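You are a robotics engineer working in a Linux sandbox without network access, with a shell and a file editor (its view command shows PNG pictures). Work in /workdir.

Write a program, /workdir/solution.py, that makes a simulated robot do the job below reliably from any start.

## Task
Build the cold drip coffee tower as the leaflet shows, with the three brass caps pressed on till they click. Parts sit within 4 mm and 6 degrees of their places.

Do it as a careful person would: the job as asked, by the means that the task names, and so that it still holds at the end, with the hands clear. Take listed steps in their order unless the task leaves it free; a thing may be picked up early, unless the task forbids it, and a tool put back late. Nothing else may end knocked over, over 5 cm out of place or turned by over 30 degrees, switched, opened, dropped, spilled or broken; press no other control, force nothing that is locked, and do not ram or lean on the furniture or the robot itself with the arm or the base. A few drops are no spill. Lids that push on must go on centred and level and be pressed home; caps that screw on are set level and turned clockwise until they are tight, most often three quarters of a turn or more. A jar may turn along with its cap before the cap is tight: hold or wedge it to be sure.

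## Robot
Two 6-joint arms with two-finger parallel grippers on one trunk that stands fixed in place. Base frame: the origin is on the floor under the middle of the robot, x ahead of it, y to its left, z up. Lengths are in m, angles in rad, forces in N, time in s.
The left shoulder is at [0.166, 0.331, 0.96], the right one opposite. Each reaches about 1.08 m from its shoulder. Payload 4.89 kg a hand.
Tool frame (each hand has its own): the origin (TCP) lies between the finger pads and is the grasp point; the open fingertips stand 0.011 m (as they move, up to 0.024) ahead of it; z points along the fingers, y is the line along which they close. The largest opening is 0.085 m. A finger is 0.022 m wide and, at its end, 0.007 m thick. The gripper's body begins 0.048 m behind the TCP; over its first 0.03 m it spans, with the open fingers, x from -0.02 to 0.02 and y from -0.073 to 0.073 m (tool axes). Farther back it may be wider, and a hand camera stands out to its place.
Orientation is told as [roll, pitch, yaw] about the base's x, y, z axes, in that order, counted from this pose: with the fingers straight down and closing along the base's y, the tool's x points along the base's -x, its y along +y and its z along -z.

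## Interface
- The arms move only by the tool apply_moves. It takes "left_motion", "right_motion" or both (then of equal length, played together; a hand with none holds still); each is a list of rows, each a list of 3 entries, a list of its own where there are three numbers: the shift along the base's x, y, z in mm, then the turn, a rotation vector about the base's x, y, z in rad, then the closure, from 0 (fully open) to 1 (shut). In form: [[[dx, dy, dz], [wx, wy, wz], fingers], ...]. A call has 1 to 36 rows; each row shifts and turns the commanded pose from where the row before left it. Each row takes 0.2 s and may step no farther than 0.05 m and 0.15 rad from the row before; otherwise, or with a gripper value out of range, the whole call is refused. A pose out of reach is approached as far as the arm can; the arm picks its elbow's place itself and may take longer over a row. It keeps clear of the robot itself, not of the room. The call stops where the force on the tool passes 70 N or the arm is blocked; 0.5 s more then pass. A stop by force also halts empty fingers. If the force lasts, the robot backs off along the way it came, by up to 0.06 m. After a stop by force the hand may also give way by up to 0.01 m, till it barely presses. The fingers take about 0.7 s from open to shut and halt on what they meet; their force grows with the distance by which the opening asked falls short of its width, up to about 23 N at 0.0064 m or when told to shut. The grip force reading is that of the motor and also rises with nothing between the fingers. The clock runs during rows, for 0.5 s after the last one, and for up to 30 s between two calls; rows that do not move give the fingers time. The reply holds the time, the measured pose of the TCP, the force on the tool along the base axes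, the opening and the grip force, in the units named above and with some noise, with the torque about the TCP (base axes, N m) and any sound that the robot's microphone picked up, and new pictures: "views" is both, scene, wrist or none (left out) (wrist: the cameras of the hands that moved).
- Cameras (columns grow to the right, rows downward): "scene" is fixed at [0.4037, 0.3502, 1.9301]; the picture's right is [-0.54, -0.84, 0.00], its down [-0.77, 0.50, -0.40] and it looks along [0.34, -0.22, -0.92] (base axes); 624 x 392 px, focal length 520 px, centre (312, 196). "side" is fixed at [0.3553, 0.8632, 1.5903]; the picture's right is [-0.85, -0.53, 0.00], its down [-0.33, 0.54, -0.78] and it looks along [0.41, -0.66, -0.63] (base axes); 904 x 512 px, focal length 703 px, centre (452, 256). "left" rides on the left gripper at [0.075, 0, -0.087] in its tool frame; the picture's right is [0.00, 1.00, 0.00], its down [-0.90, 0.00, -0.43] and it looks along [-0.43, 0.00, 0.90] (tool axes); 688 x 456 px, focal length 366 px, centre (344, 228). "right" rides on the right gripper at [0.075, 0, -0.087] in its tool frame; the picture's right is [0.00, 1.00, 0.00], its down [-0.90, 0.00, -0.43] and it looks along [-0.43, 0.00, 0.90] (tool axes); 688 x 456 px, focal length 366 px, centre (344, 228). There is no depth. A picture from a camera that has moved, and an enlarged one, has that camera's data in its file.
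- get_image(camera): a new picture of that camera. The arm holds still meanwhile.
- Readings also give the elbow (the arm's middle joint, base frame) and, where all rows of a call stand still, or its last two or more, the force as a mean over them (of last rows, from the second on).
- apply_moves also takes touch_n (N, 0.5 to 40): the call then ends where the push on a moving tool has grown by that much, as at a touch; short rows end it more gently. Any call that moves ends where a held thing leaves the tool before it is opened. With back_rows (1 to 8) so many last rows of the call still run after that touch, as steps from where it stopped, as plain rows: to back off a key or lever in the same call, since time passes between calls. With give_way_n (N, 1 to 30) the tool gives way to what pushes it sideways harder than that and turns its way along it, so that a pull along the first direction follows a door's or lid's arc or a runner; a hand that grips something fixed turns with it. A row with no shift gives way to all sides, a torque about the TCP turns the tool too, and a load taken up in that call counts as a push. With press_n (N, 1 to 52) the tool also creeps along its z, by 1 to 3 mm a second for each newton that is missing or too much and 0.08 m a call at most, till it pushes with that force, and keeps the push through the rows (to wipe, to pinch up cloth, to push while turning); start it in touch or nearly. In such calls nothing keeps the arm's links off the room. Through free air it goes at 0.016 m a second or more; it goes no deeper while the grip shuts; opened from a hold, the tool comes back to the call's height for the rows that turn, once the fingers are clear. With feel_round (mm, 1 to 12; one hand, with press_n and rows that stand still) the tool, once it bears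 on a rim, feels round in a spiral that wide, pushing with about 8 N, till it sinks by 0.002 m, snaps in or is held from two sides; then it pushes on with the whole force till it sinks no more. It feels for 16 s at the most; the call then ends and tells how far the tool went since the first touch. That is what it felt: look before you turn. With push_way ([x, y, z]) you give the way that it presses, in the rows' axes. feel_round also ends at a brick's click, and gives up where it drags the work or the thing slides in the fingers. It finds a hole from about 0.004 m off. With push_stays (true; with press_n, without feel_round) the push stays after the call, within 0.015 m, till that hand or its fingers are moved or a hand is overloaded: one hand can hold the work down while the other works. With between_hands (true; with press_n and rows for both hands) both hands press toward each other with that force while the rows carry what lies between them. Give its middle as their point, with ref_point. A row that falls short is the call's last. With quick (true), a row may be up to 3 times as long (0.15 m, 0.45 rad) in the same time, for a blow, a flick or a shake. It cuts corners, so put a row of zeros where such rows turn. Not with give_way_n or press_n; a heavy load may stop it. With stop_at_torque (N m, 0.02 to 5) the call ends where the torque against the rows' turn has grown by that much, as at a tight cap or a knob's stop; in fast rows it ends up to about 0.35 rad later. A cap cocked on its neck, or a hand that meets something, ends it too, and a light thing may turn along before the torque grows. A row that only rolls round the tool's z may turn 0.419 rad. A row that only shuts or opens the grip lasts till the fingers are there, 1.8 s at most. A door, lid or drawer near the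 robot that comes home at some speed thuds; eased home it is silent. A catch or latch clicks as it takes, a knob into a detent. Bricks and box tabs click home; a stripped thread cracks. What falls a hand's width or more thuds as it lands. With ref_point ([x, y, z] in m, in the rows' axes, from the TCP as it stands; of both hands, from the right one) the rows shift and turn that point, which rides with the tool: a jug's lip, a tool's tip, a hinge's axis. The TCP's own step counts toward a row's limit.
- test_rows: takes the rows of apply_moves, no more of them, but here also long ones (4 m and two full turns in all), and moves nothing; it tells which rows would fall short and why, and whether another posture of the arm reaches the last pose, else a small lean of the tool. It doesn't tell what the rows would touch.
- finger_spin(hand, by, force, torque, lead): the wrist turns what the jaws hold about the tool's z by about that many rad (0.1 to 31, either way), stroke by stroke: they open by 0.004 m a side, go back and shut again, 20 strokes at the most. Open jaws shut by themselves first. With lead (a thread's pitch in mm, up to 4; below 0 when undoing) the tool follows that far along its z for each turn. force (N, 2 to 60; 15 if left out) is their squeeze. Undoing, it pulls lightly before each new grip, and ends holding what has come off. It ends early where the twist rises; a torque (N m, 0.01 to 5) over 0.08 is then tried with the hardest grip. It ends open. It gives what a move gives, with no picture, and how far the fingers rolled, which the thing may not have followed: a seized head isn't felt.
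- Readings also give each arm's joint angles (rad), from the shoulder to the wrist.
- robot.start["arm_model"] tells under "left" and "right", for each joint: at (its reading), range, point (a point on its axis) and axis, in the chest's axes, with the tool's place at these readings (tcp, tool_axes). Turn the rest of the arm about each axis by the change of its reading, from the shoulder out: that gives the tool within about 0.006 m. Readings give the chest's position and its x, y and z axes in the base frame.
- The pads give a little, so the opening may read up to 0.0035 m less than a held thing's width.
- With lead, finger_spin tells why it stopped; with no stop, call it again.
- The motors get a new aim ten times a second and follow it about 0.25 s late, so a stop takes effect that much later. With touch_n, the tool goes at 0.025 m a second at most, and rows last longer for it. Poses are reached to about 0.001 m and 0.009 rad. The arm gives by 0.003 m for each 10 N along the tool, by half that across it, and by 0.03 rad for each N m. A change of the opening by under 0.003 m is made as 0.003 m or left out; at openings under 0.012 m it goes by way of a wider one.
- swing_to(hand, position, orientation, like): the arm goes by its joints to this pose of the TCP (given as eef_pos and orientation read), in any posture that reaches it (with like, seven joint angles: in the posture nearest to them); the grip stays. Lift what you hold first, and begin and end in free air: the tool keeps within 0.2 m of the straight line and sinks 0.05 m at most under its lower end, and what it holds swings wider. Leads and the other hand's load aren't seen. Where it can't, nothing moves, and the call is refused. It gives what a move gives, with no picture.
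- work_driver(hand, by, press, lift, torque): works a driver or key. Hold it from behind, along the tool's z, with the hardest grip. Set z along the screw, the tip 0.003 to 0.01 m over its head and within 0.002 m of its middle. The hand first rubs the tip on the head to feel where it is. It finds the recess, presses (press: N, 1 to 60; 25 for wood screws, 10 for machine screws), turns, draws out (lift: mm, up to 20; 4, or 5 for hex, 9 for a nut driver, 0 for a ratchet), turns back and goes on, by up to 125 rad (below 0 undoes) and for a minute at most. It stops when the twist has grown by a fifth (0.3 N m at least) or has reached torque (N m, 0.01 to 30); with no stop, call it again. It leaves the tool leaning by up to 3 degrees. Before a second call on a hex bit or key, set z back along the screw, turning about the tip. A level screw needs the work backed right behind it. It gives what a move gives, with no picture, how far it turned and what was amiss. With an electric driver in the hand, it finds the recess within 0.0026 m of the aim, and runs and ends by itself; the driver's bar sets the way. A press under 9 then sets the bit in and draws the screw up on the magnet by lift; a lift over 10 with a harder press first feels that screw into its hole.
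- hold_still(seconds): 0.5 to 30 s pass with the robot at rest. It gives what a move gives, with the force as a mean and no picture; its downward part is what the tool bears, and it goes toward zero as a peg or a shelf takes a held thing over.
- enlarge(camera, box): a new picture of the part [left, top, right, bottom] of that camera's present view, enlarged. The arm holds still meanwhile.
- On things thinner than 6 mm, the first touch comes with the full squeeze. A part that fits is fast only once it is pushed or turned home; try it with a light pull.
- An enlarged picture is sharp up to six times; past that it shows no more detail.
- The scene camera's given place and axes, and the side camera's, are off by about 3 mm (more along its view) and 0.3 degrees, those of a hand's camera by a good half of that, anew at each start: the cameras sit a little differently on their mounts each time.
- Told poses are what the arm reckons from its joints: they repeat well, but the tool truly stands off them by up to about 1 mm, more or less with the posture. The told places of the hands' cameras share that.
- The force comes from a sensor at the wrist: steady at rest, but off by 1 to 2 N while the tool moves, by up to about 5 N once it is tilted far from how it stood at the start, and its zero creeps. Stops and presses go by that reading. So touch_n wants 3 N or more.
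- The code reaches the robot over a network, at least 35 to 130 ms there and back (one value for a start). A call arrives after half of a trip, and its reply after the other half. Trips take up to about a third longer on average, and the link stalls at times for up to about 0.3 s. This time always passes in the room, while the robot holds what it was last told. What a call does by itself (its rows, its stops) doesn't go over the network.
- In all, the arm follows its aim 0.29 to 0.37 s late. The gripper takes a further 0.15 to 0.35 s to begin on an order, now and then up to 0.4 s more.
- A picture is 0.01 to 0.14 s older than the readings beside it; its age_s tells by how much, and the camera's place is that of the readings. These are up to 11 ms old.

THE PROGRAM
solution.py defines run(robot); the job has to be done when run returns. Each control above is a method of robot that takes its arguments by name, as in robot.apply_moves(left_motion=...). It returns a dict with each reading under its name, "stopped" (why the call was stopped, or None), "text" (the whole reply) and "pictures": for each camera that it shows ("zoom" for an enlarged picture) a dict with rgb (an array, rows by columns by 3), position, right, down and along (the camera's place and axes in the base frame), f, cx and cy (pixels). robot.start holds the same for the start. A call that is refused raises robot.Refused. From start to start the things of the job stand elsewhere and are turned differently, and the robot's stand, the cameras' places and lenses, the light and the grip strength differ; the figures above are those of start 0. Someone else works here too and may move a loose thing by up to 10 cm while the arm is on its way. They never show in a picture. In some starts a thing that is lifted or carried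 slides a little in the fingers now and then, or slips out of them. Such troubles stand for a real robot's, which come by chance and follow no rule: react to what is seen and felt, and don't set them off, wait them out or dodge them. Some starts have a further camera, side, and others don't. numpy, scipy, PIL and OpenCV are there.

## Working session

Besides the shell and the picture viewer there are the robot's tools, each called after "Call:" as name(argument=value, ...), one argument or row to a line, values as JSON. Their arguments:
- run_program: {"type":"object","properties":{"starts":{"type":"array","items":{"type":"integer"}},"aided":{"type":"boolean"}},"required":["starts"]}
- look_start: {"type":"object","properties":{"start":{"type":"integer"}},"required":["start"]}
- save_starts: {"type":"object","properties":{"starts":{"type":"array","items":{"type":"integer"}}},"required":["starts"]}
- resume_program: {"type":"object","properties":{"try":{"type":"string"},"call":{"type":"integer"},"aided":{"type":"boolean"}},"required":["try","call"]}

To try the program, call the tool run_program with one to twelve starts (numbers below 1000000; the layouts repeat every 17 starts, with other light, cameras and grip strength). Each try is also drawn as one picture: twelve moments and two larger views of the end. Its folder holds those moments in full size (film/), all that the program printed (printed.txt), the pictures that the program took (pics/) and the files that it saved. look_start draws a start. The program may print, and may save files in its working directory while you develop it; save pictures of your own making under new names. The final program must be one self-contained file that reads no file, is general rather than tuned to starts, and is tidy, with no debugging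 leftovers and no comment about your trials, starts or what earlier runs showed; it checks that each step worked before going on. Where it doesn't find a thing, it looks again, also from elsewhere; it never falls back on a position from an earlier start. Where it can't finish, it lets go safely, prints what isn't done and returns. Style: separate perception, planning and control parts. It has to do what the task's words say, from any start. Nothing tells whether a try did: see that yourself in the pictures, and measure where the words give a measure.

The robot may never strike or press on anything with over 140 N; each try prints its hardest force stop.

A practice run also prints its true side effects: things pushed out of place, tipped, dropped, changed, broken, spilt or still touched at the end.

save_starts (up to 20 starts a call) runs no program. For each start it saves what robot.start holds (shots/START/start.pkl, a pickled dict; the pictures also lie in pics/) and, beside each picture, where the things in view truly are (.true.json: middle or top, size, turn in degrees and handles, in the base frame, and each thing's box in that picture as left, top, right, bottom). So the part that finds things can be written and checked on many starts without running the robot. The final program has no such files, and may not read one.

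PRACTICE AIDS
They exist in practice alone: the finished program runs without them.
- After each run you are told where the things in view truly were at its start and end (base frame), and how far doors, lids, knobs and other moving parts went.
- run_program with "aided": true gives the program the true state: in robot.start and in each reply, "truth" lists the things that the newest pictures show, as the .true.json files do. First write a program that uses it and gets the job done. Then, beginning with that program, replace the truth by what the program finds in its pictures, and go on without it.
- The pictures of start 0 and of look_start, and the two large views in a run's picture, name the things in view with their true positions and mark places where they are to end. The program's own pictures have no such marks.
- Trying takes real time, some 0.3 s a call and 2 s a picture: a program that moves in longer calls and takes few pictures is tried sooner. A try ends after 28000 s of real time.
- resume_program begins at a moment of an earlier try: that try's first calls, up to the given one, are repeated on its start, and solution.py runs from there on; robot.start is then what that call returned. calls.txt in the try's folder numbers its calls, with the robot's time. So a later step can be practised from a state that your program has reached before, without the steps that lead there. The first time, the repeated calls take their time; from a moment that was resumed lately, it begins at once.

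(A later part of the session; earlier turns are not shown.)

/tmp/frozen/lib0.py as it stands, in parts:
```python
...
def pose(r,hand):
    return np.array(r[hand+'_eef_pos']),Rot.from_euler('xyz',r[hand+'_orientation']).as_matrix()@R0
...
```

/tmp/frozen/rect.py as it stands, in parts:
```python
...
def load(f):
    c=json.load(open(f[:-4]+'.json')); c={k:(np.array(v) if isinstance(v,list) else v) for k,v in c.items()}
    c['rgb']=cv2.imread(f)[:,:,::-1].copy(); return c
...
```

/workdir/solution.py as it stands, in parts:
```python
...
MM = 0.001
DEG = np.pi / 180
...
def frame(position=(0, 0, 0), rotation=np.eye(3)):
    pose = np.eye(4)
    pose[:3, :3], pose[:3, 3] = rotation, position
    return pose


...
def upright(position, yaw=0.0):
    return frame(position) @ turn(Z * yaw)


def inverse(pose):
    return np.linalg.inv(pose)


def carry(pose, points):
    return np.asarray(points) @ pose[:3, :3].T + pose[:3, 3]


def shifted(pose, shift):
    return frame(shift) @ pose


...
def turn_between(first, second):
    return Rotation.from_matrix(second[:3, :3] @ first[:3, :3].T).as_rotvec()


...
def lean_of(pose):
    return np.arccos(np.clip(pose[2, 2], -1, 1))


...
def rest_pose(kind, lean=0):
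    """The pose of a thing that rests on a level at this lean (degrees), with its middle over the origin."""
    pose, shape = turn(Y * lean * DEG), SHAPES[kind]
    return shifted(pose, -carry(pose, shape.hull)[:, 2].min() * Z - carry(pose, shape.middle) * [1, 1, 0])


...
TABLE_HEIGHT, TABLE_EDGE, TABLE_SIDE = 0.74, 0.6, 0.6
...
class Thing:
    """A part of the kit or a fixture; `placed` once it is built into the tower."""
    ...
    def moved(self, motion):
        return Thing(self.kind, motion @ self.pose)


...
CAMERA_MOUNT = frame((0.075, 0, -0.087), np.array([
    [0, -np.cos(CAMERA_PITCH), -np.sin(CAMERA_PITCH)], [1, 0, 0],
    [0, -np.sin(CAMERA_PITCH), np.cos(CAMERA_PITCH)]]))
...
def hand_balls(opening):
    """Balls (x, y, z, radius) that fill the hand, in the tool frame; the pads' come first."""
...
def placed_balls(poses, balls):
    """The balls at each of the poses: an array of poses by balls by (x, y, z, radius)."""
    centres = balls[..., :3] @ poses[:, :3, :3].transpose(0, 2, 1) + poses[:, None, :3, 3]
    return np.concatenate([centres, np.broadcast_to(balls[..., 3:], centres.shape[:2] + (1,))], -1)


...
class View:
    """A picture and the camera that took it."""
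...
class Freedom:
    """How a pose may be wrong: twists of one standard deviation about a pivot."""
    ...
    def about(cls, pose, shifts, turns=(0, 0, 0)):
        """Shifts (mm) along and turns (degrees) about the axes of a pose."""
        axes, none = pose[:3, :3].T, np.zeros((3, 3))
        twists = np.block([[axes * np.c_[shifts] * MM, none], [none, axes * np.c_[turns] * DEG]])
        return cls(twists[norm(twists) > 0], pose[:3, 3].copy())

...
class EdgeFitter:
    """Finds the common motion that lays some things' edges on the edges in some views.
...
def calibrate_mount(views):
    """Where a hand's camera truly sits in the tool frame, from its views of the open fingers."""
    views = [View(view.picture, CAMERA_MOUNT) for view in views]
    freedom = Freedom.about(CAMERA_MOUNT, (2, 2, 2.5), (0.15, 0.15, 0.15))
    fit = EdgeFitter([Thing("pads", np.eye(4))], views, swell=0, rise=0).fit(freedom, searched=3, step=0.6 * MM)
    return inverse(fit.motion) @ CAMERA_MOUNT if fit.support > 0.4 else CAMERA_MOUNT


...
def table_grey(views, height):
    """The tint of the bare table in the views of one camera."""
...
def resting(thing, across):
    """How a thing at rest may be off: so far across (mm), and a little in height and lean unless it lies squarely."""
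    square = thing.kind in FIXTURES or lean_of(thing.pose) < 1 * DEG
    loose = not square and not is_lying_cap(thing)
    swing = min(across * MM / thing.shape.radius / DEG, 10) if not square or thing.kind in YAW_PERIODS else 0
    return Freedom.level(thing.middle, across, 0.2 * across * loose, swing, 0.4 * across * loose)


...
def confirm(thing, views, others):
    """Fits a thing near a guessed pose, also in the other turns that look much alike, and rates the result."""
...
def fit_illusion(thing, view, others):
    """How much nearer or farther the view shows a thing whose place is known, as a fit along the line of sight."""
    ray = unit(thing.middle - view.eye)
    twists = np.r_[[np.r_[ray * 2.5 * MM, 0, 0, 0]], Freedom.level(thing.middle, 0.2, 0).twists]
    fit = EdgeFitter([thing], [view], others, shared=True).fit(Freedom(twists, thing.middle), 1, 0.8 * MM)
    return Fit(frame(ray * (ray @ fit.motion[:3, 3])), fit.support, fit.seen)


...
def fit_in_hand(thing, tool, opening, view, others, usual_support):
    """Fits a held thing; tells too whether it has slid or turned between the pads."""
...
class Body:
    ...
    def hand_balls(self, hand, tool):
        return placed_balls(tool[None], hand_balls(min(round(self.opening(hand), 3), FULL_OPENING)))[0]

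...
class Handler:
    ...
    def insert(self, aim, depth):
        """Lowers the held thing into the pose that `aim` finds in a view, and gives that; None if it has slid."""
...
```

View /tmp/v.png

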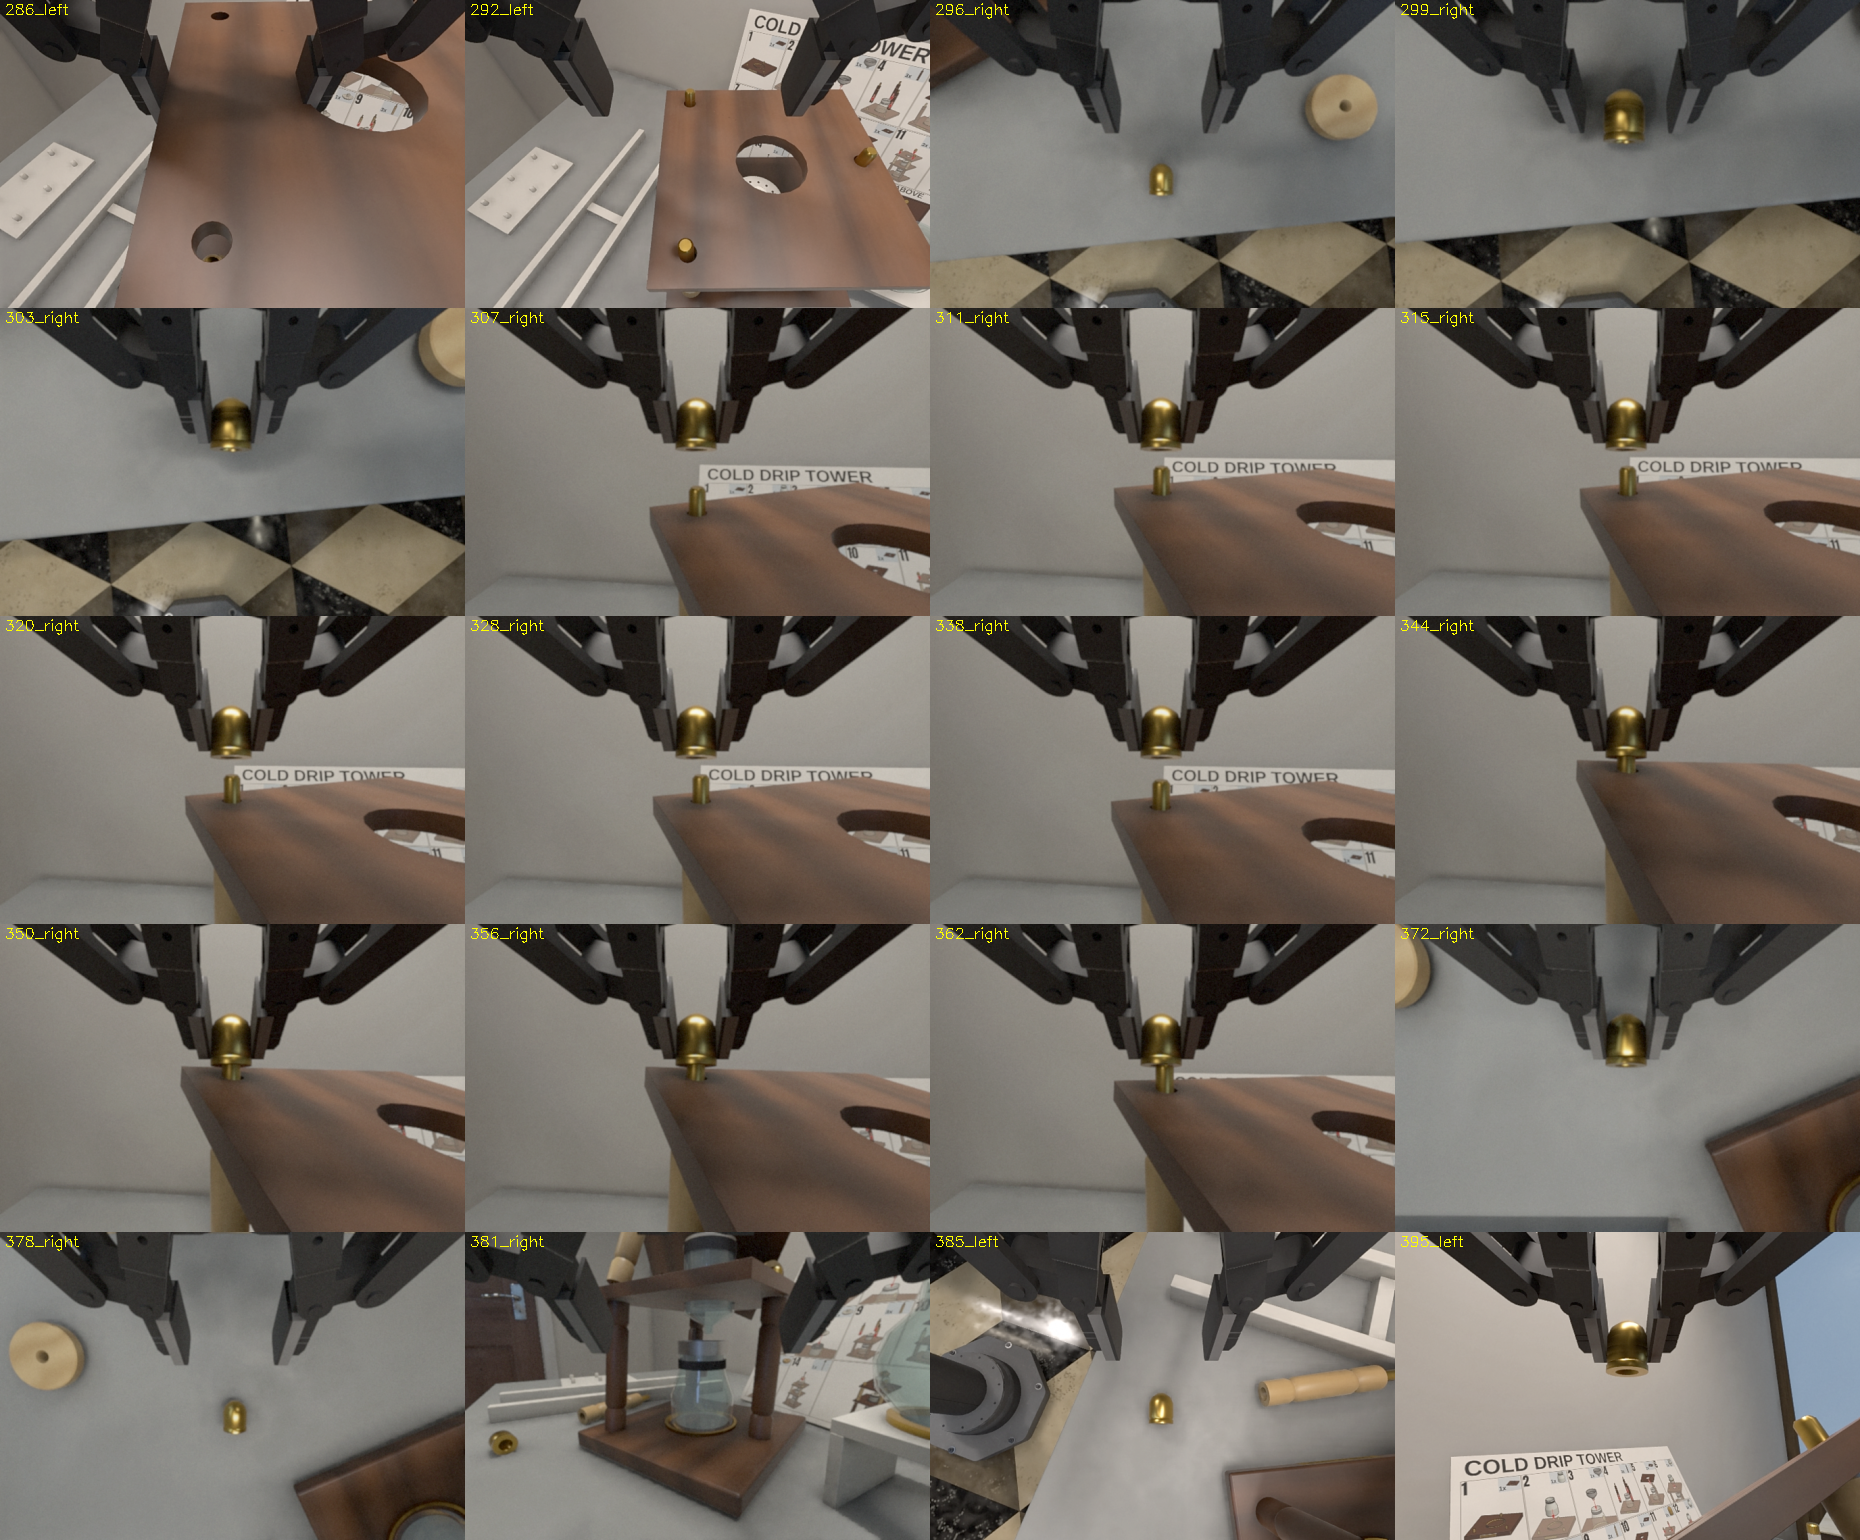

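```bash
cd /workdir; python - <<'E'
import cv2,numpy as np,glob
T=[]
for n in (299,303,307,311,338,344,356,362,372,389,392,395):
    f=glob.glob('runs/036_start111/pics/%03d_*.png'%n)[0]
    im=cv2.imread(f)[::-1,::-1][110:270,274:414].astype(np.float32); im=np.clip((im/255)**.7*255,0,255).astype(np.uint8)
    im=cv2.resize(im,None,fx=2.2,fy=2.2,interpolation=cv2.INTER_CUBIC); cv2.putText(im,str(n),(4,14),0,.5,(0,255,255),1); T.append(im)
cv2.imwrite('/tmp/v.png',np.vstack([np.hstack(T[:6]),np.hstack(T[6:])]))
E
grep -n "def fit_in_hand" -B40 -A50 src/d_perception.py
```

```text
(no output)
```

View /tmp/v.png

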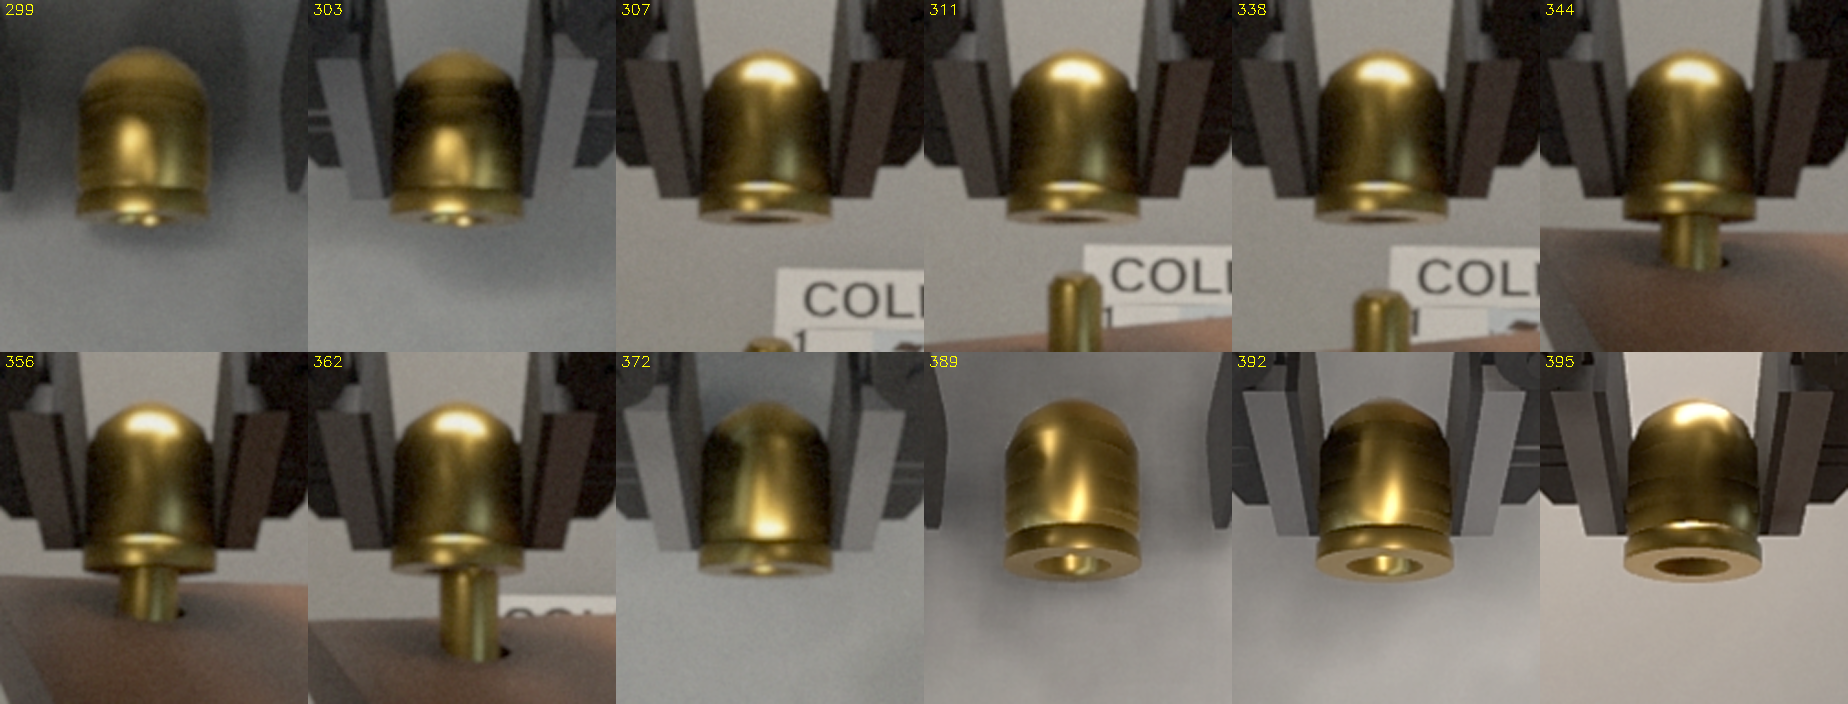

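```bash
cd /workdir; grep -n "def fit_in_hand" src/*.py; grep -n "def fit_illusion" -B2 -A75 src/e_finding.py src/d_perception.py | cut -d- -f3- | head -130; grep -n "^def confirm" -A32 src/*.py | cut -d- -f3-; grep -n "^def resting" -B14 -A16 src/*.py | cut -d- -f3-; grep -n "class EdgeFitter" -A95 src/d_perception.py | cut -d- -f2-
```

```text
src/e_finding.py:316:def fit_in_hand(thing, tool, opening, view, others, usual_support):


src/e_finding.py:294:def fit_illusion(thing, view, others):
    """How much nearer or farther the view shows a thing whose place is known, as a fit along the line of sight."""
    ray = unit(thing.middle - view.eye)
    twists = np.r_[[np.r_[ray * 2.5 * MM, 0, 0, 0]], Freedom.level(thing.middle, 0.2, 0).twists]
    fit = EdgeFitter([thing], [view], others, shared=True).fit(Freedom(twists, thing.middle), 1, 0.8 * MM)
    return Fit(frame(ray * (ray @ fit.motion[:3, 3])), fit.support, fit.seen)


def slides(thing, tool, opening):
    """The motions by which a held thing may have slid down and swung round, and still be what parts the pads."""
    pivot, closing, lengthwise = carry(tool, Z * 10 * MM), tool[:3, 1], thing.pose[:3, 2]
    if abs(lengthwise @ closing) > 0.7:
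        lengthwise = tool[:3, 2]
    length = 20 * MM if thing.kind == "plate" else max(thing.shape.high[2], 20 * MM)
    for along, across, swing in grid(steps(length, 11 * MM), steps(11 * MM, 11 * MM), steps(90, 15) * DEG):
        shift = along * lengthwise + across * np.cross(closing, lengthwise)
        motion = twisted(np.eye(4), np.r_[0, 0, 0, closing * swing], pivot) @ frame(shift)
        moved = thing.moved(motion)
        if moved.middle[2] < thing.middle[2] + 8 * MM and abs(pad_gap(moved, tool, opening) + 1 * MM) < 2 * MM:
            yield motion


def fit_in_hand(thing, tool, opening, view, others, usual_support):
    """Fits a held thing; tells too whether it has slid or turned between the pads."""
    def freedom(slide, swing):
        twists = Freedom.about(tool, (slide, 0.3, slide), (0.3, swing, 0.3)).twists
        return Freedom(twists[[0, 2, 4, 1, 3, 5]], carry(tool, Z * 10 * MM))

    fitter, wide = EdgeFitter([thing], [view], others, rise=0, shared=True), freedom(3.2, 3.5)
    kept = fitter.fit(freedom(0.7, 0.7), 3, 0.8 * MM)
    if kept.support > 0.85 * usual_support:
        return kept, False
    trials = fitter.trials(wide, 3, 2.5 * MM)
    starts = sorted(slides(thing, tool, opening), key=lambda start: -fitter.search(start, wide, trials, 2.5 * MM)[0])
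    fits = [fitter.fit(wide, 3, 1.5 * MM, start) for start in [np.eye(4)] + starts[:12]]
    slid = fitter.fit(freedom(1.5, 1.5), 3, 0.8 * MM, max(fits, key=partial(weight_of, kept)).motion)
    return (slid, True) if weight_of(kept, slid) > kept.support + 0.1 else (kept, False)


def weight_of(rival, fit):
    """A fit's support, lessened where it rests on far fewer edges than its rival's."""
    return fit.support * min(fit.seen / (0.6 * rival.seen + 5), 1)


def fit_bearers(step, built, view, things):
    """Fits the tower about a step's place as a whole, then each part that is to bear the next one.

    Gives the whole's fit and the bearers as this view shows them.
    """
    seat = step.target(built)[:3, 3]
    near = [part for part in built.values() if part.position[2] + part.shape.high[2] > seat[2] - 40 * MM]
    others = [thing for thing in things if thing not in near]
    whole = EdgeFitter(near, [view], others).fit(Freedom.level(seat, 1.6, 0, 0.2))
    motion = whole.motion if whole.support > 0.3 else np.eye(4)
    shown = {part: part.moved(motion) for part in near}
    bearers = {}
    for name in step.bearers:
        part = shown[built[name]]
        around = others + [each for each in shown.values() if each is not part]
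        own = EdgeFitter([part], [view], around).fit(Freedom.level(seat, 0.5, 0))
        bearers[name] = part.moved(own.motion) if own.support > 0.35 else part
    return whole, bearers
src/e_finding.py:227:def confirm(thing, views, others):
    """Fits a thing near a guessed pose, also in the other turns that look much alike, and rates the result."""
    close = closest_views(thing, views, others, 3)
    patches = [Patch(view, thing, others, 12 * MM) for view in close if thing.kind not in YAW_PERIODS]
    if patches and is_lying_cap(thing):
        scored = fit_lying_cap(thing, close, others, patches)
    elif thing.kind in ("base", "plate"):
        scored = fit_square(thing, close, others)
    else:
        slack, period = 2.5 if thing.kind == "leaflet" else 1, YAW_PERIODS.get(thing.kind, 2 * np.pi)
        fitter, freedom = EdgeFitter([thing], close, others), resting(thing, 3.5 * slack)
        fits = [fitter.fit(freedom, 3, 1.5 * slack * MM, spun(thing, yaw)) for yaw in np.arange(0, 6.2, period)]
        scored = [(max(fits, key=lambda each: each.support), 1)]
    (fit, score), *rivals = sorted(scored, key=lambda each: -each[1])
    thing = thing.moved(fit.motion)
    colour = colour_match(thing, close or views, others)
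    ambiguous = any(1.4 * each > score and norm(turn_between(fit.motion, rival.motion)) > 30 * DEG
                    for rival, each in rivals)
    return Sighting(thing, fit.support * min(fit.seen / 15, 1), colour, overlap(thing, patches), ambiguous)


def collides(thing, others):
    points = all_points([thing])
    twins = any(other.kind == thing.kind and norm(other.middle - thing.middle) < 18 * MM for other in others)
    return twins or np.mean(distance_to(others, points, 1 * MM) < -1 * MM) > 0.15


class Finder:
    """Looks through the views taken so far for the things that the world lacks."""

    # How the things lie ready that don't stand on the table: the lean, the height and the colour of what is under them.
    USUAL_REST = {"plate": (0, STAND_HEIGHT * MM, "grey"), "long post": (0, 10 * MM, "white"),
                  "short post": (0, 10 * MM, "white"), "cap": (90, 0, "grey"), "leaflet": (-62, 0, "grey")}
    ambiguous: bool

    @property
    def merit(self):
        """From 1 up, the thing is surely there."""
        sure = {"cap": 0.35, "globe": 0.2, "glass rack": 0.36, "chamber": 0.38, "leaflet": 0.27}
        return self.support * np.sqrt(self.colour) / sure.get(self.thing.kind, 0.42)

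    @property
    def rank(self):
        """Tells the best of several sightings of one kind."""
        return self.merit * self.overlap ** 3


src/e_finding.py:139:def resting(thing, across):
    """How a thing at rest may be off: so far across (mm), and a little in height and lean unless it lies squarely."""
    square = thing.kind in FIXTURES or lean_of(thing.pose) < 1 * DEG
    loose = not square and not is_lying_cap(thing)
    swing = min(across * MM / thing.shape.radius / DEG, 10) if not square or thing.kind in YAW_PERIODS else 0
    return Freedom.level(thing.middle, across, 0.2 * across * loose, swing, 0.4 * across * loose)


def is_lying_cap(thing):
    return thing.kind == "cap" and abs(lean_of(thing.pose) - np.pi / 2) < 1 * DEG


class Patch:
    """The part of a view about a round thing, with each pixel's share of the thing's colours."""

    SIZE = 128

176:class EdgeFitter:
    """Finds the common motion that lays some things' edges on the edges in some views.

    Without being moved, the things may seem wider by about `swell`, and higher by about `rise`;
    boards, whose size shows their height well, by six times that.
    With `shared`, edge points that fall together in the picture share one weight.
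    """

    def __init__(self, parts, views, others=(), swell=0.3 * MM, rise=0.4 * MM, shared=False):
        self.parts, self.views, self.others, self.swell, self.shared = parts, views, list(others), swell, shared
        self.rise = rise * (6 if any(part.kind.startswith(("base", "plate")) for part in parts) else 1)

    def edges(self, motion):
        """For each view, the edge points that it sees after the motion, with their directions and weights."""
        moved, result = [part.moved(motion) for part in self.parts], []
        for view in self.views:
            outlines = []
            for part, there in zip(self.parts, moved):
                points, tangents, outward, weights = part.shape.outline(carry(inverse(there.pose), view.eye))
                directions = np.stack([tangents, outward], 1) @ there.pose[:3, :3].T
                outlines.append((carry(part.pose, points), directions, weights))
            points, directions, weights = (np.concatenate(column) for column in zip(*outlines))
            seen = view.sees(carry(motion, points), self.others + moved)
            if seen.sum() >= 8:
                crowds = view.crowds(carry(motion, points[seen])) if self.shared else 1
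                result.append((view, points[seen], directions[seen], weights[seen] / crowds))
        return result

    @staticmethod
    def in_picture(view, points, directions):
        along = unit(view.pixel_motion(points, directions[:, :1])[:, 0])
        return *view.project(points), along[:, ::-1] * [1, -1]

    def search(self, start, freedom, amounts, detail):
        """The best score of the edges at any row of amounts, and that row."""
        scores, total = np.zeros(len(amounts)), 1e-9
        for view, points, directions, weights in self.edges(start):
            points = carry(start, points)
            pixels, depth, normals = self.in_picture(view, points, directions)
            moved = pixels[:, None] + amounts @ view.pixel_motion(points, freedom.motions(points))
            across, along = view.contrast(moved, normals, detail * view.focal / np.median(depth))
            scores += weights @ (np.maximum(across - 3 * along, 0) / (across + along + (2 * FAINT_EDGE) ** 2))
            total += weights.sum()
        best = np.argmax(scores / total - 0.004 * np.sum(amounts ** 2, 1))
        return scores[best] / (total + 20), amounts[best]

    def measure(self, view, points, directions, reach):
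        """The offsets (m) from model edges to the picture's nearest edges, and how clear those are."""
        pixels, depth, normals = self.in_picture(view, points, directions)
        scale = view.focal / np.median(depth)
        detail = max(reach * scale / 4, 1.0)
        spread = max(reach * scale, 2.0)
        offsets = np.linspace(-1.5, 1.5, 19) * spread
        across, along = view.contrast(pixels[:, None] + normals[:, None] * offsets[:, None], normals, detail)
        strength = np.sqrt(np.maximum(across, 0))
        clear = np.maximum(across - 2 * along, 0) / (across + along + FAINT_EDGE ** 2)
        peak = (strength[:, 1:-1] >= strength[:, :-2]) & (strength[:, 1:-1] > strength[:, 2:])
        merit = peak * (clear * strength ** 0.25)[:, 1:-1] * np.exp(-(offsets[1:-1] / spread) ** 2)
        rows, best = np.arange(len(points)), merit.argmax(1) + 1
        before, top, after = (strength[rows, best + k] for k in (-1, 0, 1))
        fine = np.clip(0.5 * (after - before) / np.maximum(2 * top - before - after, 1e-9), -1, 1)
        offset = (offsets[best] + fine * (offsets[1] - offsets[0])) * depth / view.focal
        return normals * (depth / view.focal)[:, None], offset, clear[rows, best] * peak.any(1), spread / scale

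    def refine(self, start, freedom, amounts, reaches):
        fit, amounts = Fit(freedom.apply(start, amounts)), np.r_[amounts, 0, 0]
        for reach in reaches:
            edges = self.edges(fit.motion)
            for _ in range(3):
                matrix, pull, found, total = np.eye(len(amounts)), -amounts, 0.0, 0.0
                for view, points, directions, weights in edges:
                    points = carry(fit.motion, points)
                    seeming = np.stack([self.swell * directions[:, 1], self.rise * Z + 0 * points], 1)
                    shown = points + amounts[-2:] @ seeming
                    normals, offset, clear, spread = self.measure(view, shown, directions, reach)
                    motions = np.concatenate([freedom.motions(points), seeming], 1)
                    slopes = np.einsum("nkj,nj->nk", view.pixel_motion(points, motions), normals)
                    near = 1 / (1 + (2.5 * offset / spread) ** 2)
                    noise = np.hypot(0.15 * MM, spread / 4) ** 2 * max(len(points) / 12, 1)
                    weighted = slopes.T * (weights * clear * near / noise)
                    matrix, pull = matrix + weighted @ slopes, pull + weighted @ offset
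                    found += weights @ (np.minimum(clear / 0.4, 1) * (np.abs(offset) < 0.6 * spread))
                    total += weights.sum()
                amounts = amounts + np.linalg.solve(matrix, pull)
                fit = Fit(freedom.apply(start, amounts[:-2]), found / max(total, 1), total)
        return fit

    def trials(self, freedom, searched, step):
        """Rows of amounts along the first few twists, in steps of this size."""
        lever = np.r_[1, 1, 1, [0.7 * max(part.shape.radius for part in self.parts)] * 3]
        return grid(*[steps(2.5, min(step / size, 2.5)) if k < searched else [0.0]
                      for k, size in enumerate(norm(freedom.twists * lever))])

    def fit(self, freedom, searched=2, step=1.0 * MM, start=np.eye(4)):
        """Searches along the first few twists, then refines all of them."""
        _, amounts = self.search(start, freedom, self.trials(freedom, searched, step), step)
```

```bash
cd /workdir; grep -n "^class View" -A40 src/d_perception.py | cut -d- -f2-; ls runs/036_start111/pics | head -30; cat runs/036_start111/pics/303_right.json; grep -n "^class Site" -A75 src/f_planning.py | cut -d- -f2-
```

```text
27:class View:
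    """A picture and the camera that took it."""

    def __init__(self, picture, camera, blockers=np.zeros((0, 4)), grey=None):
        self.picture, self.rgb = picture, np.asarray(picture["rgb"])
        self.focal, self.centre = picture["f"], np.array([picture["cx"], picture["cy"]])
        self.size = np.array(self.rgb.shape[1::-1])
        self.camera, self.eye, self.blockers, self.grey = camera, camera[:3, 3], blockers, grey
        self.gradients, self.shares = {}, {}

    def taken_from(self, camera, blockers):
        """The same picture, with the camera and the robot thought to be elsewhere."""
        return View(self.picture, camera, blockers, self.grey)

    def tints(self):
        red, green, blue = cv2.split(np.log(cv2.GaussianBlur(self.rgb.astype(np.float32), (0, 0), 0.7) + 8))
        return np.dstack([(red + green + blue) / 3, red - green, green - blue])

    def share(self, colour):
        """For each pixel, how well it fits the colour, from 0 to 1."""
        if colour not in self.shares:
            tints, (low, high) = self.tints() - np.float32(self.grey), np.float32(COLOURS[colour]).T
            depth = np.minimum(tints - low, high - tints) / np.float32(COLOUR_BLUR)
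            self.shares[colour] = np.clip(0.5 + depth.min(2), 0, 1).astype(np.float16)
        return self.shares[colour]

    def at(self, image, points):
        columns, rows = self.project(points)[0].astype(int).T
        return image[rows, columns].astype(float)

    def robot_mask(self):
        mask = np.zeros(self.rgb.shape[:2], np.uint8)
        for pixel, depth, radius in zip(*self.project(self.blockers[:, :3]), self.blockers[:, 3]):
            if depth > radius + 15 * MM:
                cv2.circle(mask, tuple(map(int, pixel)), int(self.focal * (1.15 * radius + 1.5 * MM) / depth), 1, -1)
        return mask

    def mask(self, things, colour=None, floor=0.0):
        """The pixels of the things' solids that have this colour, if one is named, and rise over the floor's height."""
        mask = np.zeros(self.rgb.shape[:2], np.uint8)
        for thing in things:
000_left.json
000_left.png
000_right.json
000_right.png
000_scene.json
000_scene.png
000_side.json
000_side.png
002_scene.json
002_scene.png
003_left.json
003_left.png
004_right.json
004_right.png
006_left.json
006_left.png
008_right.json
008_right.png
010_left.json
010_left.png
011_right.json
011_right.png
014_left.json
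014_left.png
015_right.json
015_right.png
018_left.json
018_left.png
019_right.json
019_right.png
{"position": [0.6323, -0.1523, 0.9136], "right": [0.0984, 0.9951, -0.0033], "down": [0.993, -0.098, 0.0664], "along": [0.0657, -0.0098, -0.9977], "f": 365.5, "cx": 344.0, "cy": 228.0, "age_s": 0.018}153:class Site:
    """The ways in which one arm can hold a thing at one pose, by grip and by spin about the thing's axis.

    With skews (degrees about the upright), also the ways in which the pads turn the thing as they shut.
    """

    def __init__(self, arm, thing, others, grips, rise=0.0, step=15, leeway=0.0, skews=(0,)):
        self.arm, self.thing, self.others, self.rise, self.leeway, self.accesses = arm, thing, others, rise, leeway, {}
        spins = np.arange(0, 1 if thing.kind == "plate" else 360, step)
        turns = grid(skews, spins) * DEG
        poses = np.array([spun(thing, skew) @ thing.pose @ turn(Z * spin) for skew, spin in turns])
        self.spins = turns[:, 1]
        tools = poses @ np.array([grip.hold for grip in grips])[:, None]
        joints = arm.joints(tools.reshape(-1, 4, 4))
        joints[tools[..., 2, 2].ravel() > 0.3] = np.nan
        costs = [strain(batch, spare_room(arm, batch, grips[0].width, others) + leeway)
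                 for batch in np.array_split(joints, len(joints) // 3000 + 1)]
        self.grips, self.tools = grips, tools
        self.costs = np.concatenate(costs).reshape(tools.shape[:2]) + 5 * np.abs(turns[:, 0])

    def narrowed(self):
        """Drops the grips that are ruled out; None if all are."""
        kept = np.flatnonzero(np.isfinite(self.costs.min(1)))
        self.grips, self.tools, self.costs = [self.grips[k] for k in kept], self.tools[kept], self.costs[kept]
        return self if len(kept) else None

    def along(self, tool, shifts, opening, things):
        joints = self.arm.joints(np.array([shifted(tool, shift) for shift in shifts]))
        spare = spare_room(self.arm, joints, opening, things) + self.leeway
        jumps = np.r_[False, np.abs(np.diff(joints, axis=0)).max(1) > 0.5]
        return np.where(jumps, np.inf, strain(joints, spare))

    def empty_way(self, tool, width):
        """The cost, the opening and the shift of the best straight way out for the open hand."""
        back, ways = -tool[:3, 2], []
        itself = self.thing.shape.distance
        directions = [back, unit(back + Z), Z, unit(back * [1, 1, 0] + 0.05 * Z)]
        for (rank, direction), slack in itertools.product(enumerate(directions), SLACKS):
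            opening, shifts = min(width + slack, FULL_OPENING), np.outer(np.linspace(0, 0.1, 15), direction)
            balls = placed_balls(np.array([inverse(self.thing.pose) @ shifted(tool, shift) for shift in shifts]),
                                 hand_balls(opening))
            room = (itself(balls[..., :3].reshape(-1, 3), 60 * MM).reshape(len(shifts), -1) - balls[..., 3]).min(1)
            costs = np.where(room > 2 * MM - self.leeway, self.along(tool, shifts, opening, self.others), np.inf)
            costs = np.maximum.accumulate(costs) + 12 * (0.1 - norm(shifts)) + 0.3 * rank + SLACKS[slack]
            end = int(np.argmin(np.where(room > 8 * MM, costs, np.inf)[7:])) + 7
            ways.append((costs[end], opening, shifts[end]))
            if costs[end] < 2 + SLACKS[slack]:
                break
        return min(ways, key=lambda way: way[0])

    def loaded_way(self, tool, width):
        """The cost and the shift of a straight way out that brings the held thing clear of the others."""
        skin = carry(self.thing.pose, self.thing.shape.skin)
        lengths = np.arange(0, 0.15, 0.006)
        back = unit(-tool[:3, 2] * [1, 1, 0] - 0.01 * X)
        sideways = [unit(carry(turn(Z * yaw * DEG), back) + slope * Z)
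                    for yaw, slope in [(0, 0.25)] + [(yaw, 0.04) for yaw in (0, 40, -40, 90, -90)]]
        for direction in [Z] if self.rise else [Z] + sideways:
            shifts = np.outer(lengths, direction)
            points = (skin + shifts[:, None]).reshape(-1, 3)
            room = distance_to(self.others, points, ROOMY).reshape(len(shifts), -1).min(1)
            costs = np.where(room > min(room[0], 0) - 1.5 * MM, self.along(tool, shifts, width, self.others), np.inf)
            costs = np.maximum.accumulate(costs) + 80 * np.maximum(18 * MM - room, 0)
            costs += 50 * np.maximum(max(self.rise, 20 * MM) + 16 * MM - lengths, 0) + lengths
            end = int(np.argmin(np.where((room > 5 * MM) & (lengths > self.rise), costs, np.inf)))
            if end:
                return costs[end], shifts[end]
        return np.inf, None

    def settle(self, index):
        """The access by a grip's cheapest spin; None while that spin's cost is still being raised to its true one."""
        key = index, int(np.argmin(self.costs[index]))
        if key in self.accesses:
            return self.accesses[key]
        tool, width = self.tools[key], self.grips[index].width
        cost, loaded = self.loaded_way(tool, width)
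```

```bash
cd /workdir; cat > /tmp/r1.py <<'E'
import sys,json,glob; sys.path.insert(0,'/workdir')
from solution import *
from PIL import Image
np.set_printoptions(precision=1,suppress=True,linewidth=200)
D='/workdir/runs/036_start111/pics/'
def pic(n):
    f=glob.glob(D+'%03d_*.png'%n)[0]; p=json.load(open(f[:-3]+'json')); p['rgb']=np.array(Image.open(f).convert('RGB')); return p
def look(n,mount,opening=0.085,grey=None):
    p=pic(n); cam=frame(p['position'],Rotation.from_matrix(np.c_[p['right'],p['down'],p['along']]).as_matrix()); tool=cam@inverse(CAMERA_MOUNT)
    return View(p,tool@mount,placed_balls(tool[None],hand_balls(opening))[0][:-3],grey),tool
ns=[4,8,11,15,19]
mount=calibrate_mount([look(n,CAMERA_MOUNT)[0] for n in ns[:3]])
grey=table_grey([look(n,mount)[0] for n in ns[1:]],TABLE_HEIGHT)
v,tool=look(299,mount,0.045,grey); print('tool',tool[:3,3]/MM,tool[:3,:3]*100)
c=carry(tool,Z*10*MM)
cap=Thing('cap',upright(np.r_[c[:2],TABLE_HEIGHT],np.arctan2(-0.098,0.993))@rest_pose('cap',90))
print(cap.pose[:3,2],cap.middle/MM)
s=confirm(cap,[look(296,mount,0.045,grey)[0]],[]); cap=s.thing; print('confirm',s.support,cap.middle/MM,cap.pose[:3,2]*100)
fit=EdgeFitter([cap],[v],[]).fit(resting(cap,1.2)); cap=cap.moved(fit.motion); print('grasp',fit.support,cap.middle/MM,cap.pose[:3,2]*100)
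ill=fit_illusion(cap,v,[]); print('illusion',ill.support,ill.motion[:3,3]/MM,ill.seen)
hold=inverse(cap.pose)@tool; seem=ill.motion[:3,3]@tool[:3,:3]; usual=ill.support
if __name__=='__main__':
  for n in (303,307,311,315,338):
    v,tool=look(n,mount,0.021,grey)
    th=Thing('cap',shifted(tool@inverse(hold),tool[:3,:3]@seem))
    kept=EdgeFitter([th],[v],[],rise=0,shared=True).fit(Freedom(Freedom.about(tool,(.7,.3,.7),(.3,.7,.3)).twists[[0,2,4,1,3,5]],carry(tool,Z*10*MM)),3,.8*MM)
    f,slid=fit_in_hand(th,tool,0.021,v,[],usual)
    m=th.moved(f.motion)
    print(n,'kept %.2f n%.0f'%(kept.support,kept.seen),'slid',slid,'sup %.2f n%.0f'%(f.support,f.seen),'lean before %.1f after %.1f'%(lean_of(th.pose)/DEG,lean_of(m.pose)/DEG),'foot',th.position/MM,'shift',(m.position-th.position)/MM)
E
python /tmp/r1.py
```

```text
tool [ 669.6 -156.5  769.4] [[-92.5   9.8 -36.8]
 [  9.3  99.5   3.3]
 [ 36.9  -0.3 -92.9]]
[ 1.  -0.1  0. ] [ 665.9 -156.2  751. ]
confirm 0.5293013633716511 [ 662.1 -154.8  751. ] [99.5 -9.9  0. ]
grasp 0.5177244413015526 [ 662.8 -155.1  751. ] [ 99.4 -10.9   0. ]
illusion 0.6256019627738068 [ 0.3 -0.  -1.3] 51.91613784162762
303 kept 0.45 n37 slid False sup 0.45 n37 lean before 90.0 after 90.0 foot [ 649.1 -153.4  785.3] shift [-0.2 -0.1 -0.2]
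307 kept 0.50 n37 slid False sup 0.50 n37 lean before 13.1 after 13.2 foot [ 917.3  119.1 1061.5] shift [ 0.1 -0.1 -0.1]
311 kept 0.52 n37 slid False sup 0.52 n37 lean before 13.2 after 13.3 foot [ 916.1  118.6 1049.8] shift [ 0.2 -0.1 -0.1]
315 kept 0.52 n37 slid False sup 0.52 n37 lean before 13.3 after 13.4 foot [ 917.   119.3 1049.8] shift [ 0.2 -0.1 -0.1]
338 kept 0.54 n37 slid False sup 0.54 n37 lean before 13.7 after 13.7 foot [ 922.1  118.8 1051.6] shift [ 0.2 -0.1 -0.1]
```

```bash
cd /workdir; grep -n '"cap"' src/f_planning.py | head; cat > /tmp/r2.py <<'E'
import sys; sys.path.insert(0,'/tmp')
from r1 import *
import solution
rng=np.random.default_rng(0)
for n in (303,307):
  v,tool=look(n,mount,0.021,grey)
  for k in range(8):
    th=Thing('cap',shifted(tool@inverse(hold),tool[:3,:3]@seem+rng.normal(0,.4*MM,3)))
    log=[]
    w0=solution.weight_of
    def w(r,f): log.append((r,f)); return w0(r,f)
    solution.weight_of=w
    f,slid=fit_in_hand(th,tool,0.021,v,[],usual); solution.weight_of=w0
    if log:
        kept,best=log[-1]; m=th.moved(best.motion)
        print(n,'kept %.2f n%.0f best %.2f n%.0f'%(kept.support,kept.seen,best.support,best.seen),'slid',slid,'swing %.1f'%(turn_between(th.pose,m.pose)@tool[:3,1]/DEG),'shift',(m.middle-th.middle)@tool[:3,:3]/MM)
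    else: print(n,'kept',f.support)
E
python /tmp/r2.py; grep -h "SLID" runs/0[23]*/log.txt | awk '{print $3}' | sort | uniq -c; grep "SLID.* cap" runs/0[23]*/log.txt | cut -c1-170 | tail -50
```

```text
55:         "spreader": (7.8, (19, 21)), "cap": (11, (12, 15)), "globe": (26.8, (116, 118)),
115:        sets = [end_grips(kind)] if kind in ("cap", "spreader", "stopper") else []
264:TABLE_LEANS = {"plate": 0, "carafe": 0, "sieve": 0, "spreader": 0, "stopper": 0, "cap": 90, "long post": 90,
309:    skews = (0, 10, -10, 20, -20) if leeway and thing.kind == "cap" else (0,)
365:        for lean in sorted((0, 30, 55, 75, 90), reverse=thing.kind == "cap") if picks else ():
tool [ 669.6 -156.5  769.4] [[-92.5   9.8 -36.8]
 [  9.3  99.5   3.3]
 [ 36.9  -0.3 -92.9]]
[ 1.  -0.1  0. ] [ 665.9 -156.2  751. ]
confirm 0.5293013633716511 [ 662.1 -154.8  751. ] [99.5 -9.9  0. ]
grasp 0.5177244413015526 [ 662.8 -155.1  751. ] [ 99.4 -10.9   0. ]
illusion 0.6256019627738068 [ 0.3 -0.  -1.3] 51.91613784162762
303 kept 0.46 n37 best 0.59 n31 slid True swing -4.2 shift [ 0.3 -0.3  1.4]
303 kept 0.49 n37 best 0.54 n32 slid False swing -2.8 shift [-0.1 -0.3  1.6]
303 kept 0.44 n38 best 0.46 n38 slid False swing -30.1 shift [-8.1  0.1 12.2]
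303 kept 0.48 n37 best 0.58 n31 slid True swing -4.4 shift [-0.1 -0.2  1. ]
303 kept 0.46 n37 best 0.55 n31 slid False swing -4.4 shift [-0.4 -0.2  0.5]
303 kept 0.51 n37 best 0.65 n30 slid True swing -12.8 shift [-2.2 -0.4  3.5]
303 kept 0.44 n38 best 0.53 n40 slid False swing -0.3 shift [-4.1  0.1  7.4]
303 kept 0.50 n37 best 0.63 n30 slid True swing -12.5 shift [-1.4 -0.5  4. ]
307 kept 0.51 n37 best 0.64 n30 slid True swing -14.2 shift [-2.4 -0.7  3.4]
307 kept 0.47 n37 best 0.59 n29 slid True swing -14.0 shift [-2.2 -0.6  3.9]
307 kept 0.49 n37 best 0.60 n29 slid True swing -16.1 shift [-3.1 -0.6  4.7]
307 kept 0.50 n37 best 0.61 n30 slid True swing -14.1 shift [-2.  -0.7  3.7]
307 kept 0.48 n37 best 0.63 n30 slid True swing -14.4 shift [-2.1 -0.7  4.1]
307 kept 0.5885576838696516
307 kept 0.5321855453300209
307 kept 0.47 n38 best 0.60 n30 slid True swing -13.7 shift [-1.6 -1.   4.3]
     13 cap
      2 carafe
      3 chamber
      1 funnel
      5 globe
      9 long
     51 plate
     15 short
      9 sieve
      1 spreader
runs/021_start5/log.txt:      SLID left88 cap 1 d [ 0.2 -0.1  0.3] w1.5 sup 0.73 n 38 lean 1.2 
runs/023_start19/log.txt:      SLID right36 cap 1 d [-2.3 -0.1  0.1] w1.5 sup 0.21 n 37 lean 88.9 
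runs/023_start23/log.txt:      SLID left56 cap 1 d [ 0.1 -0.  -3.2] w1.4 sup 0.66 n 73 lean 2.0 
runs/023_start27/log.txt:      SLID left60 cap 1 d [-3.6  0.6  0.7] w9.6 sup 0.58 n 38 lean 80.2 
runs/025_start15/log.txt:      SLID right39 cap 1 d [ 0.6 -1.4 -4.8] w14.9 sup 0.73 n 49 lean 89.6 
runs/026_start30/log.txt:      SLID left67 cap 1 d [-0.2  0.2 -1.2] w0.6 sup 0.72 n 63 lean 90.1 
runs/027_start38/log.txt:      SLID right29 cap 1 d [ 0.1 -0.1 -2.3] w0.2 sup 0.71 n 65 lean 89.9 
runs/027_start48/log.txt:      SLID right31 cap 1 d [ 3.8 -1.  11.4] w41.9 sup 0.95 n 47 lean 41.8 
runs/027_start48/log.txt:      SLID right40 cap 1 d [ 0.8  0.6 -1.5] w31.2 sup 0.63 n 62 lean 31.5 
runs/027_start48/log.txt:      SLID right41 cap 1 d [ 0.3 -0.1  0.1] w2.0 sup 0.57 n 49 lean 1.9 
runs/028_start59/log.txt:      SLID right30 cap 1 d [10.6  2.4 -6.3] w20.6 sup 0.77 n 52 lean 69.5 
runs/032_start62/log.txt:      SLID right25 cap 1 d [-3.9  4.7  7.6] w44.7 sup 0.66 n 48 lean 134.7 
runs/033_start77/log.txt:      SLID right29 cap 1 d [ 0.1  0.  -2.9] w0.1 sup 0.70 n 37 lean 89.9 
```

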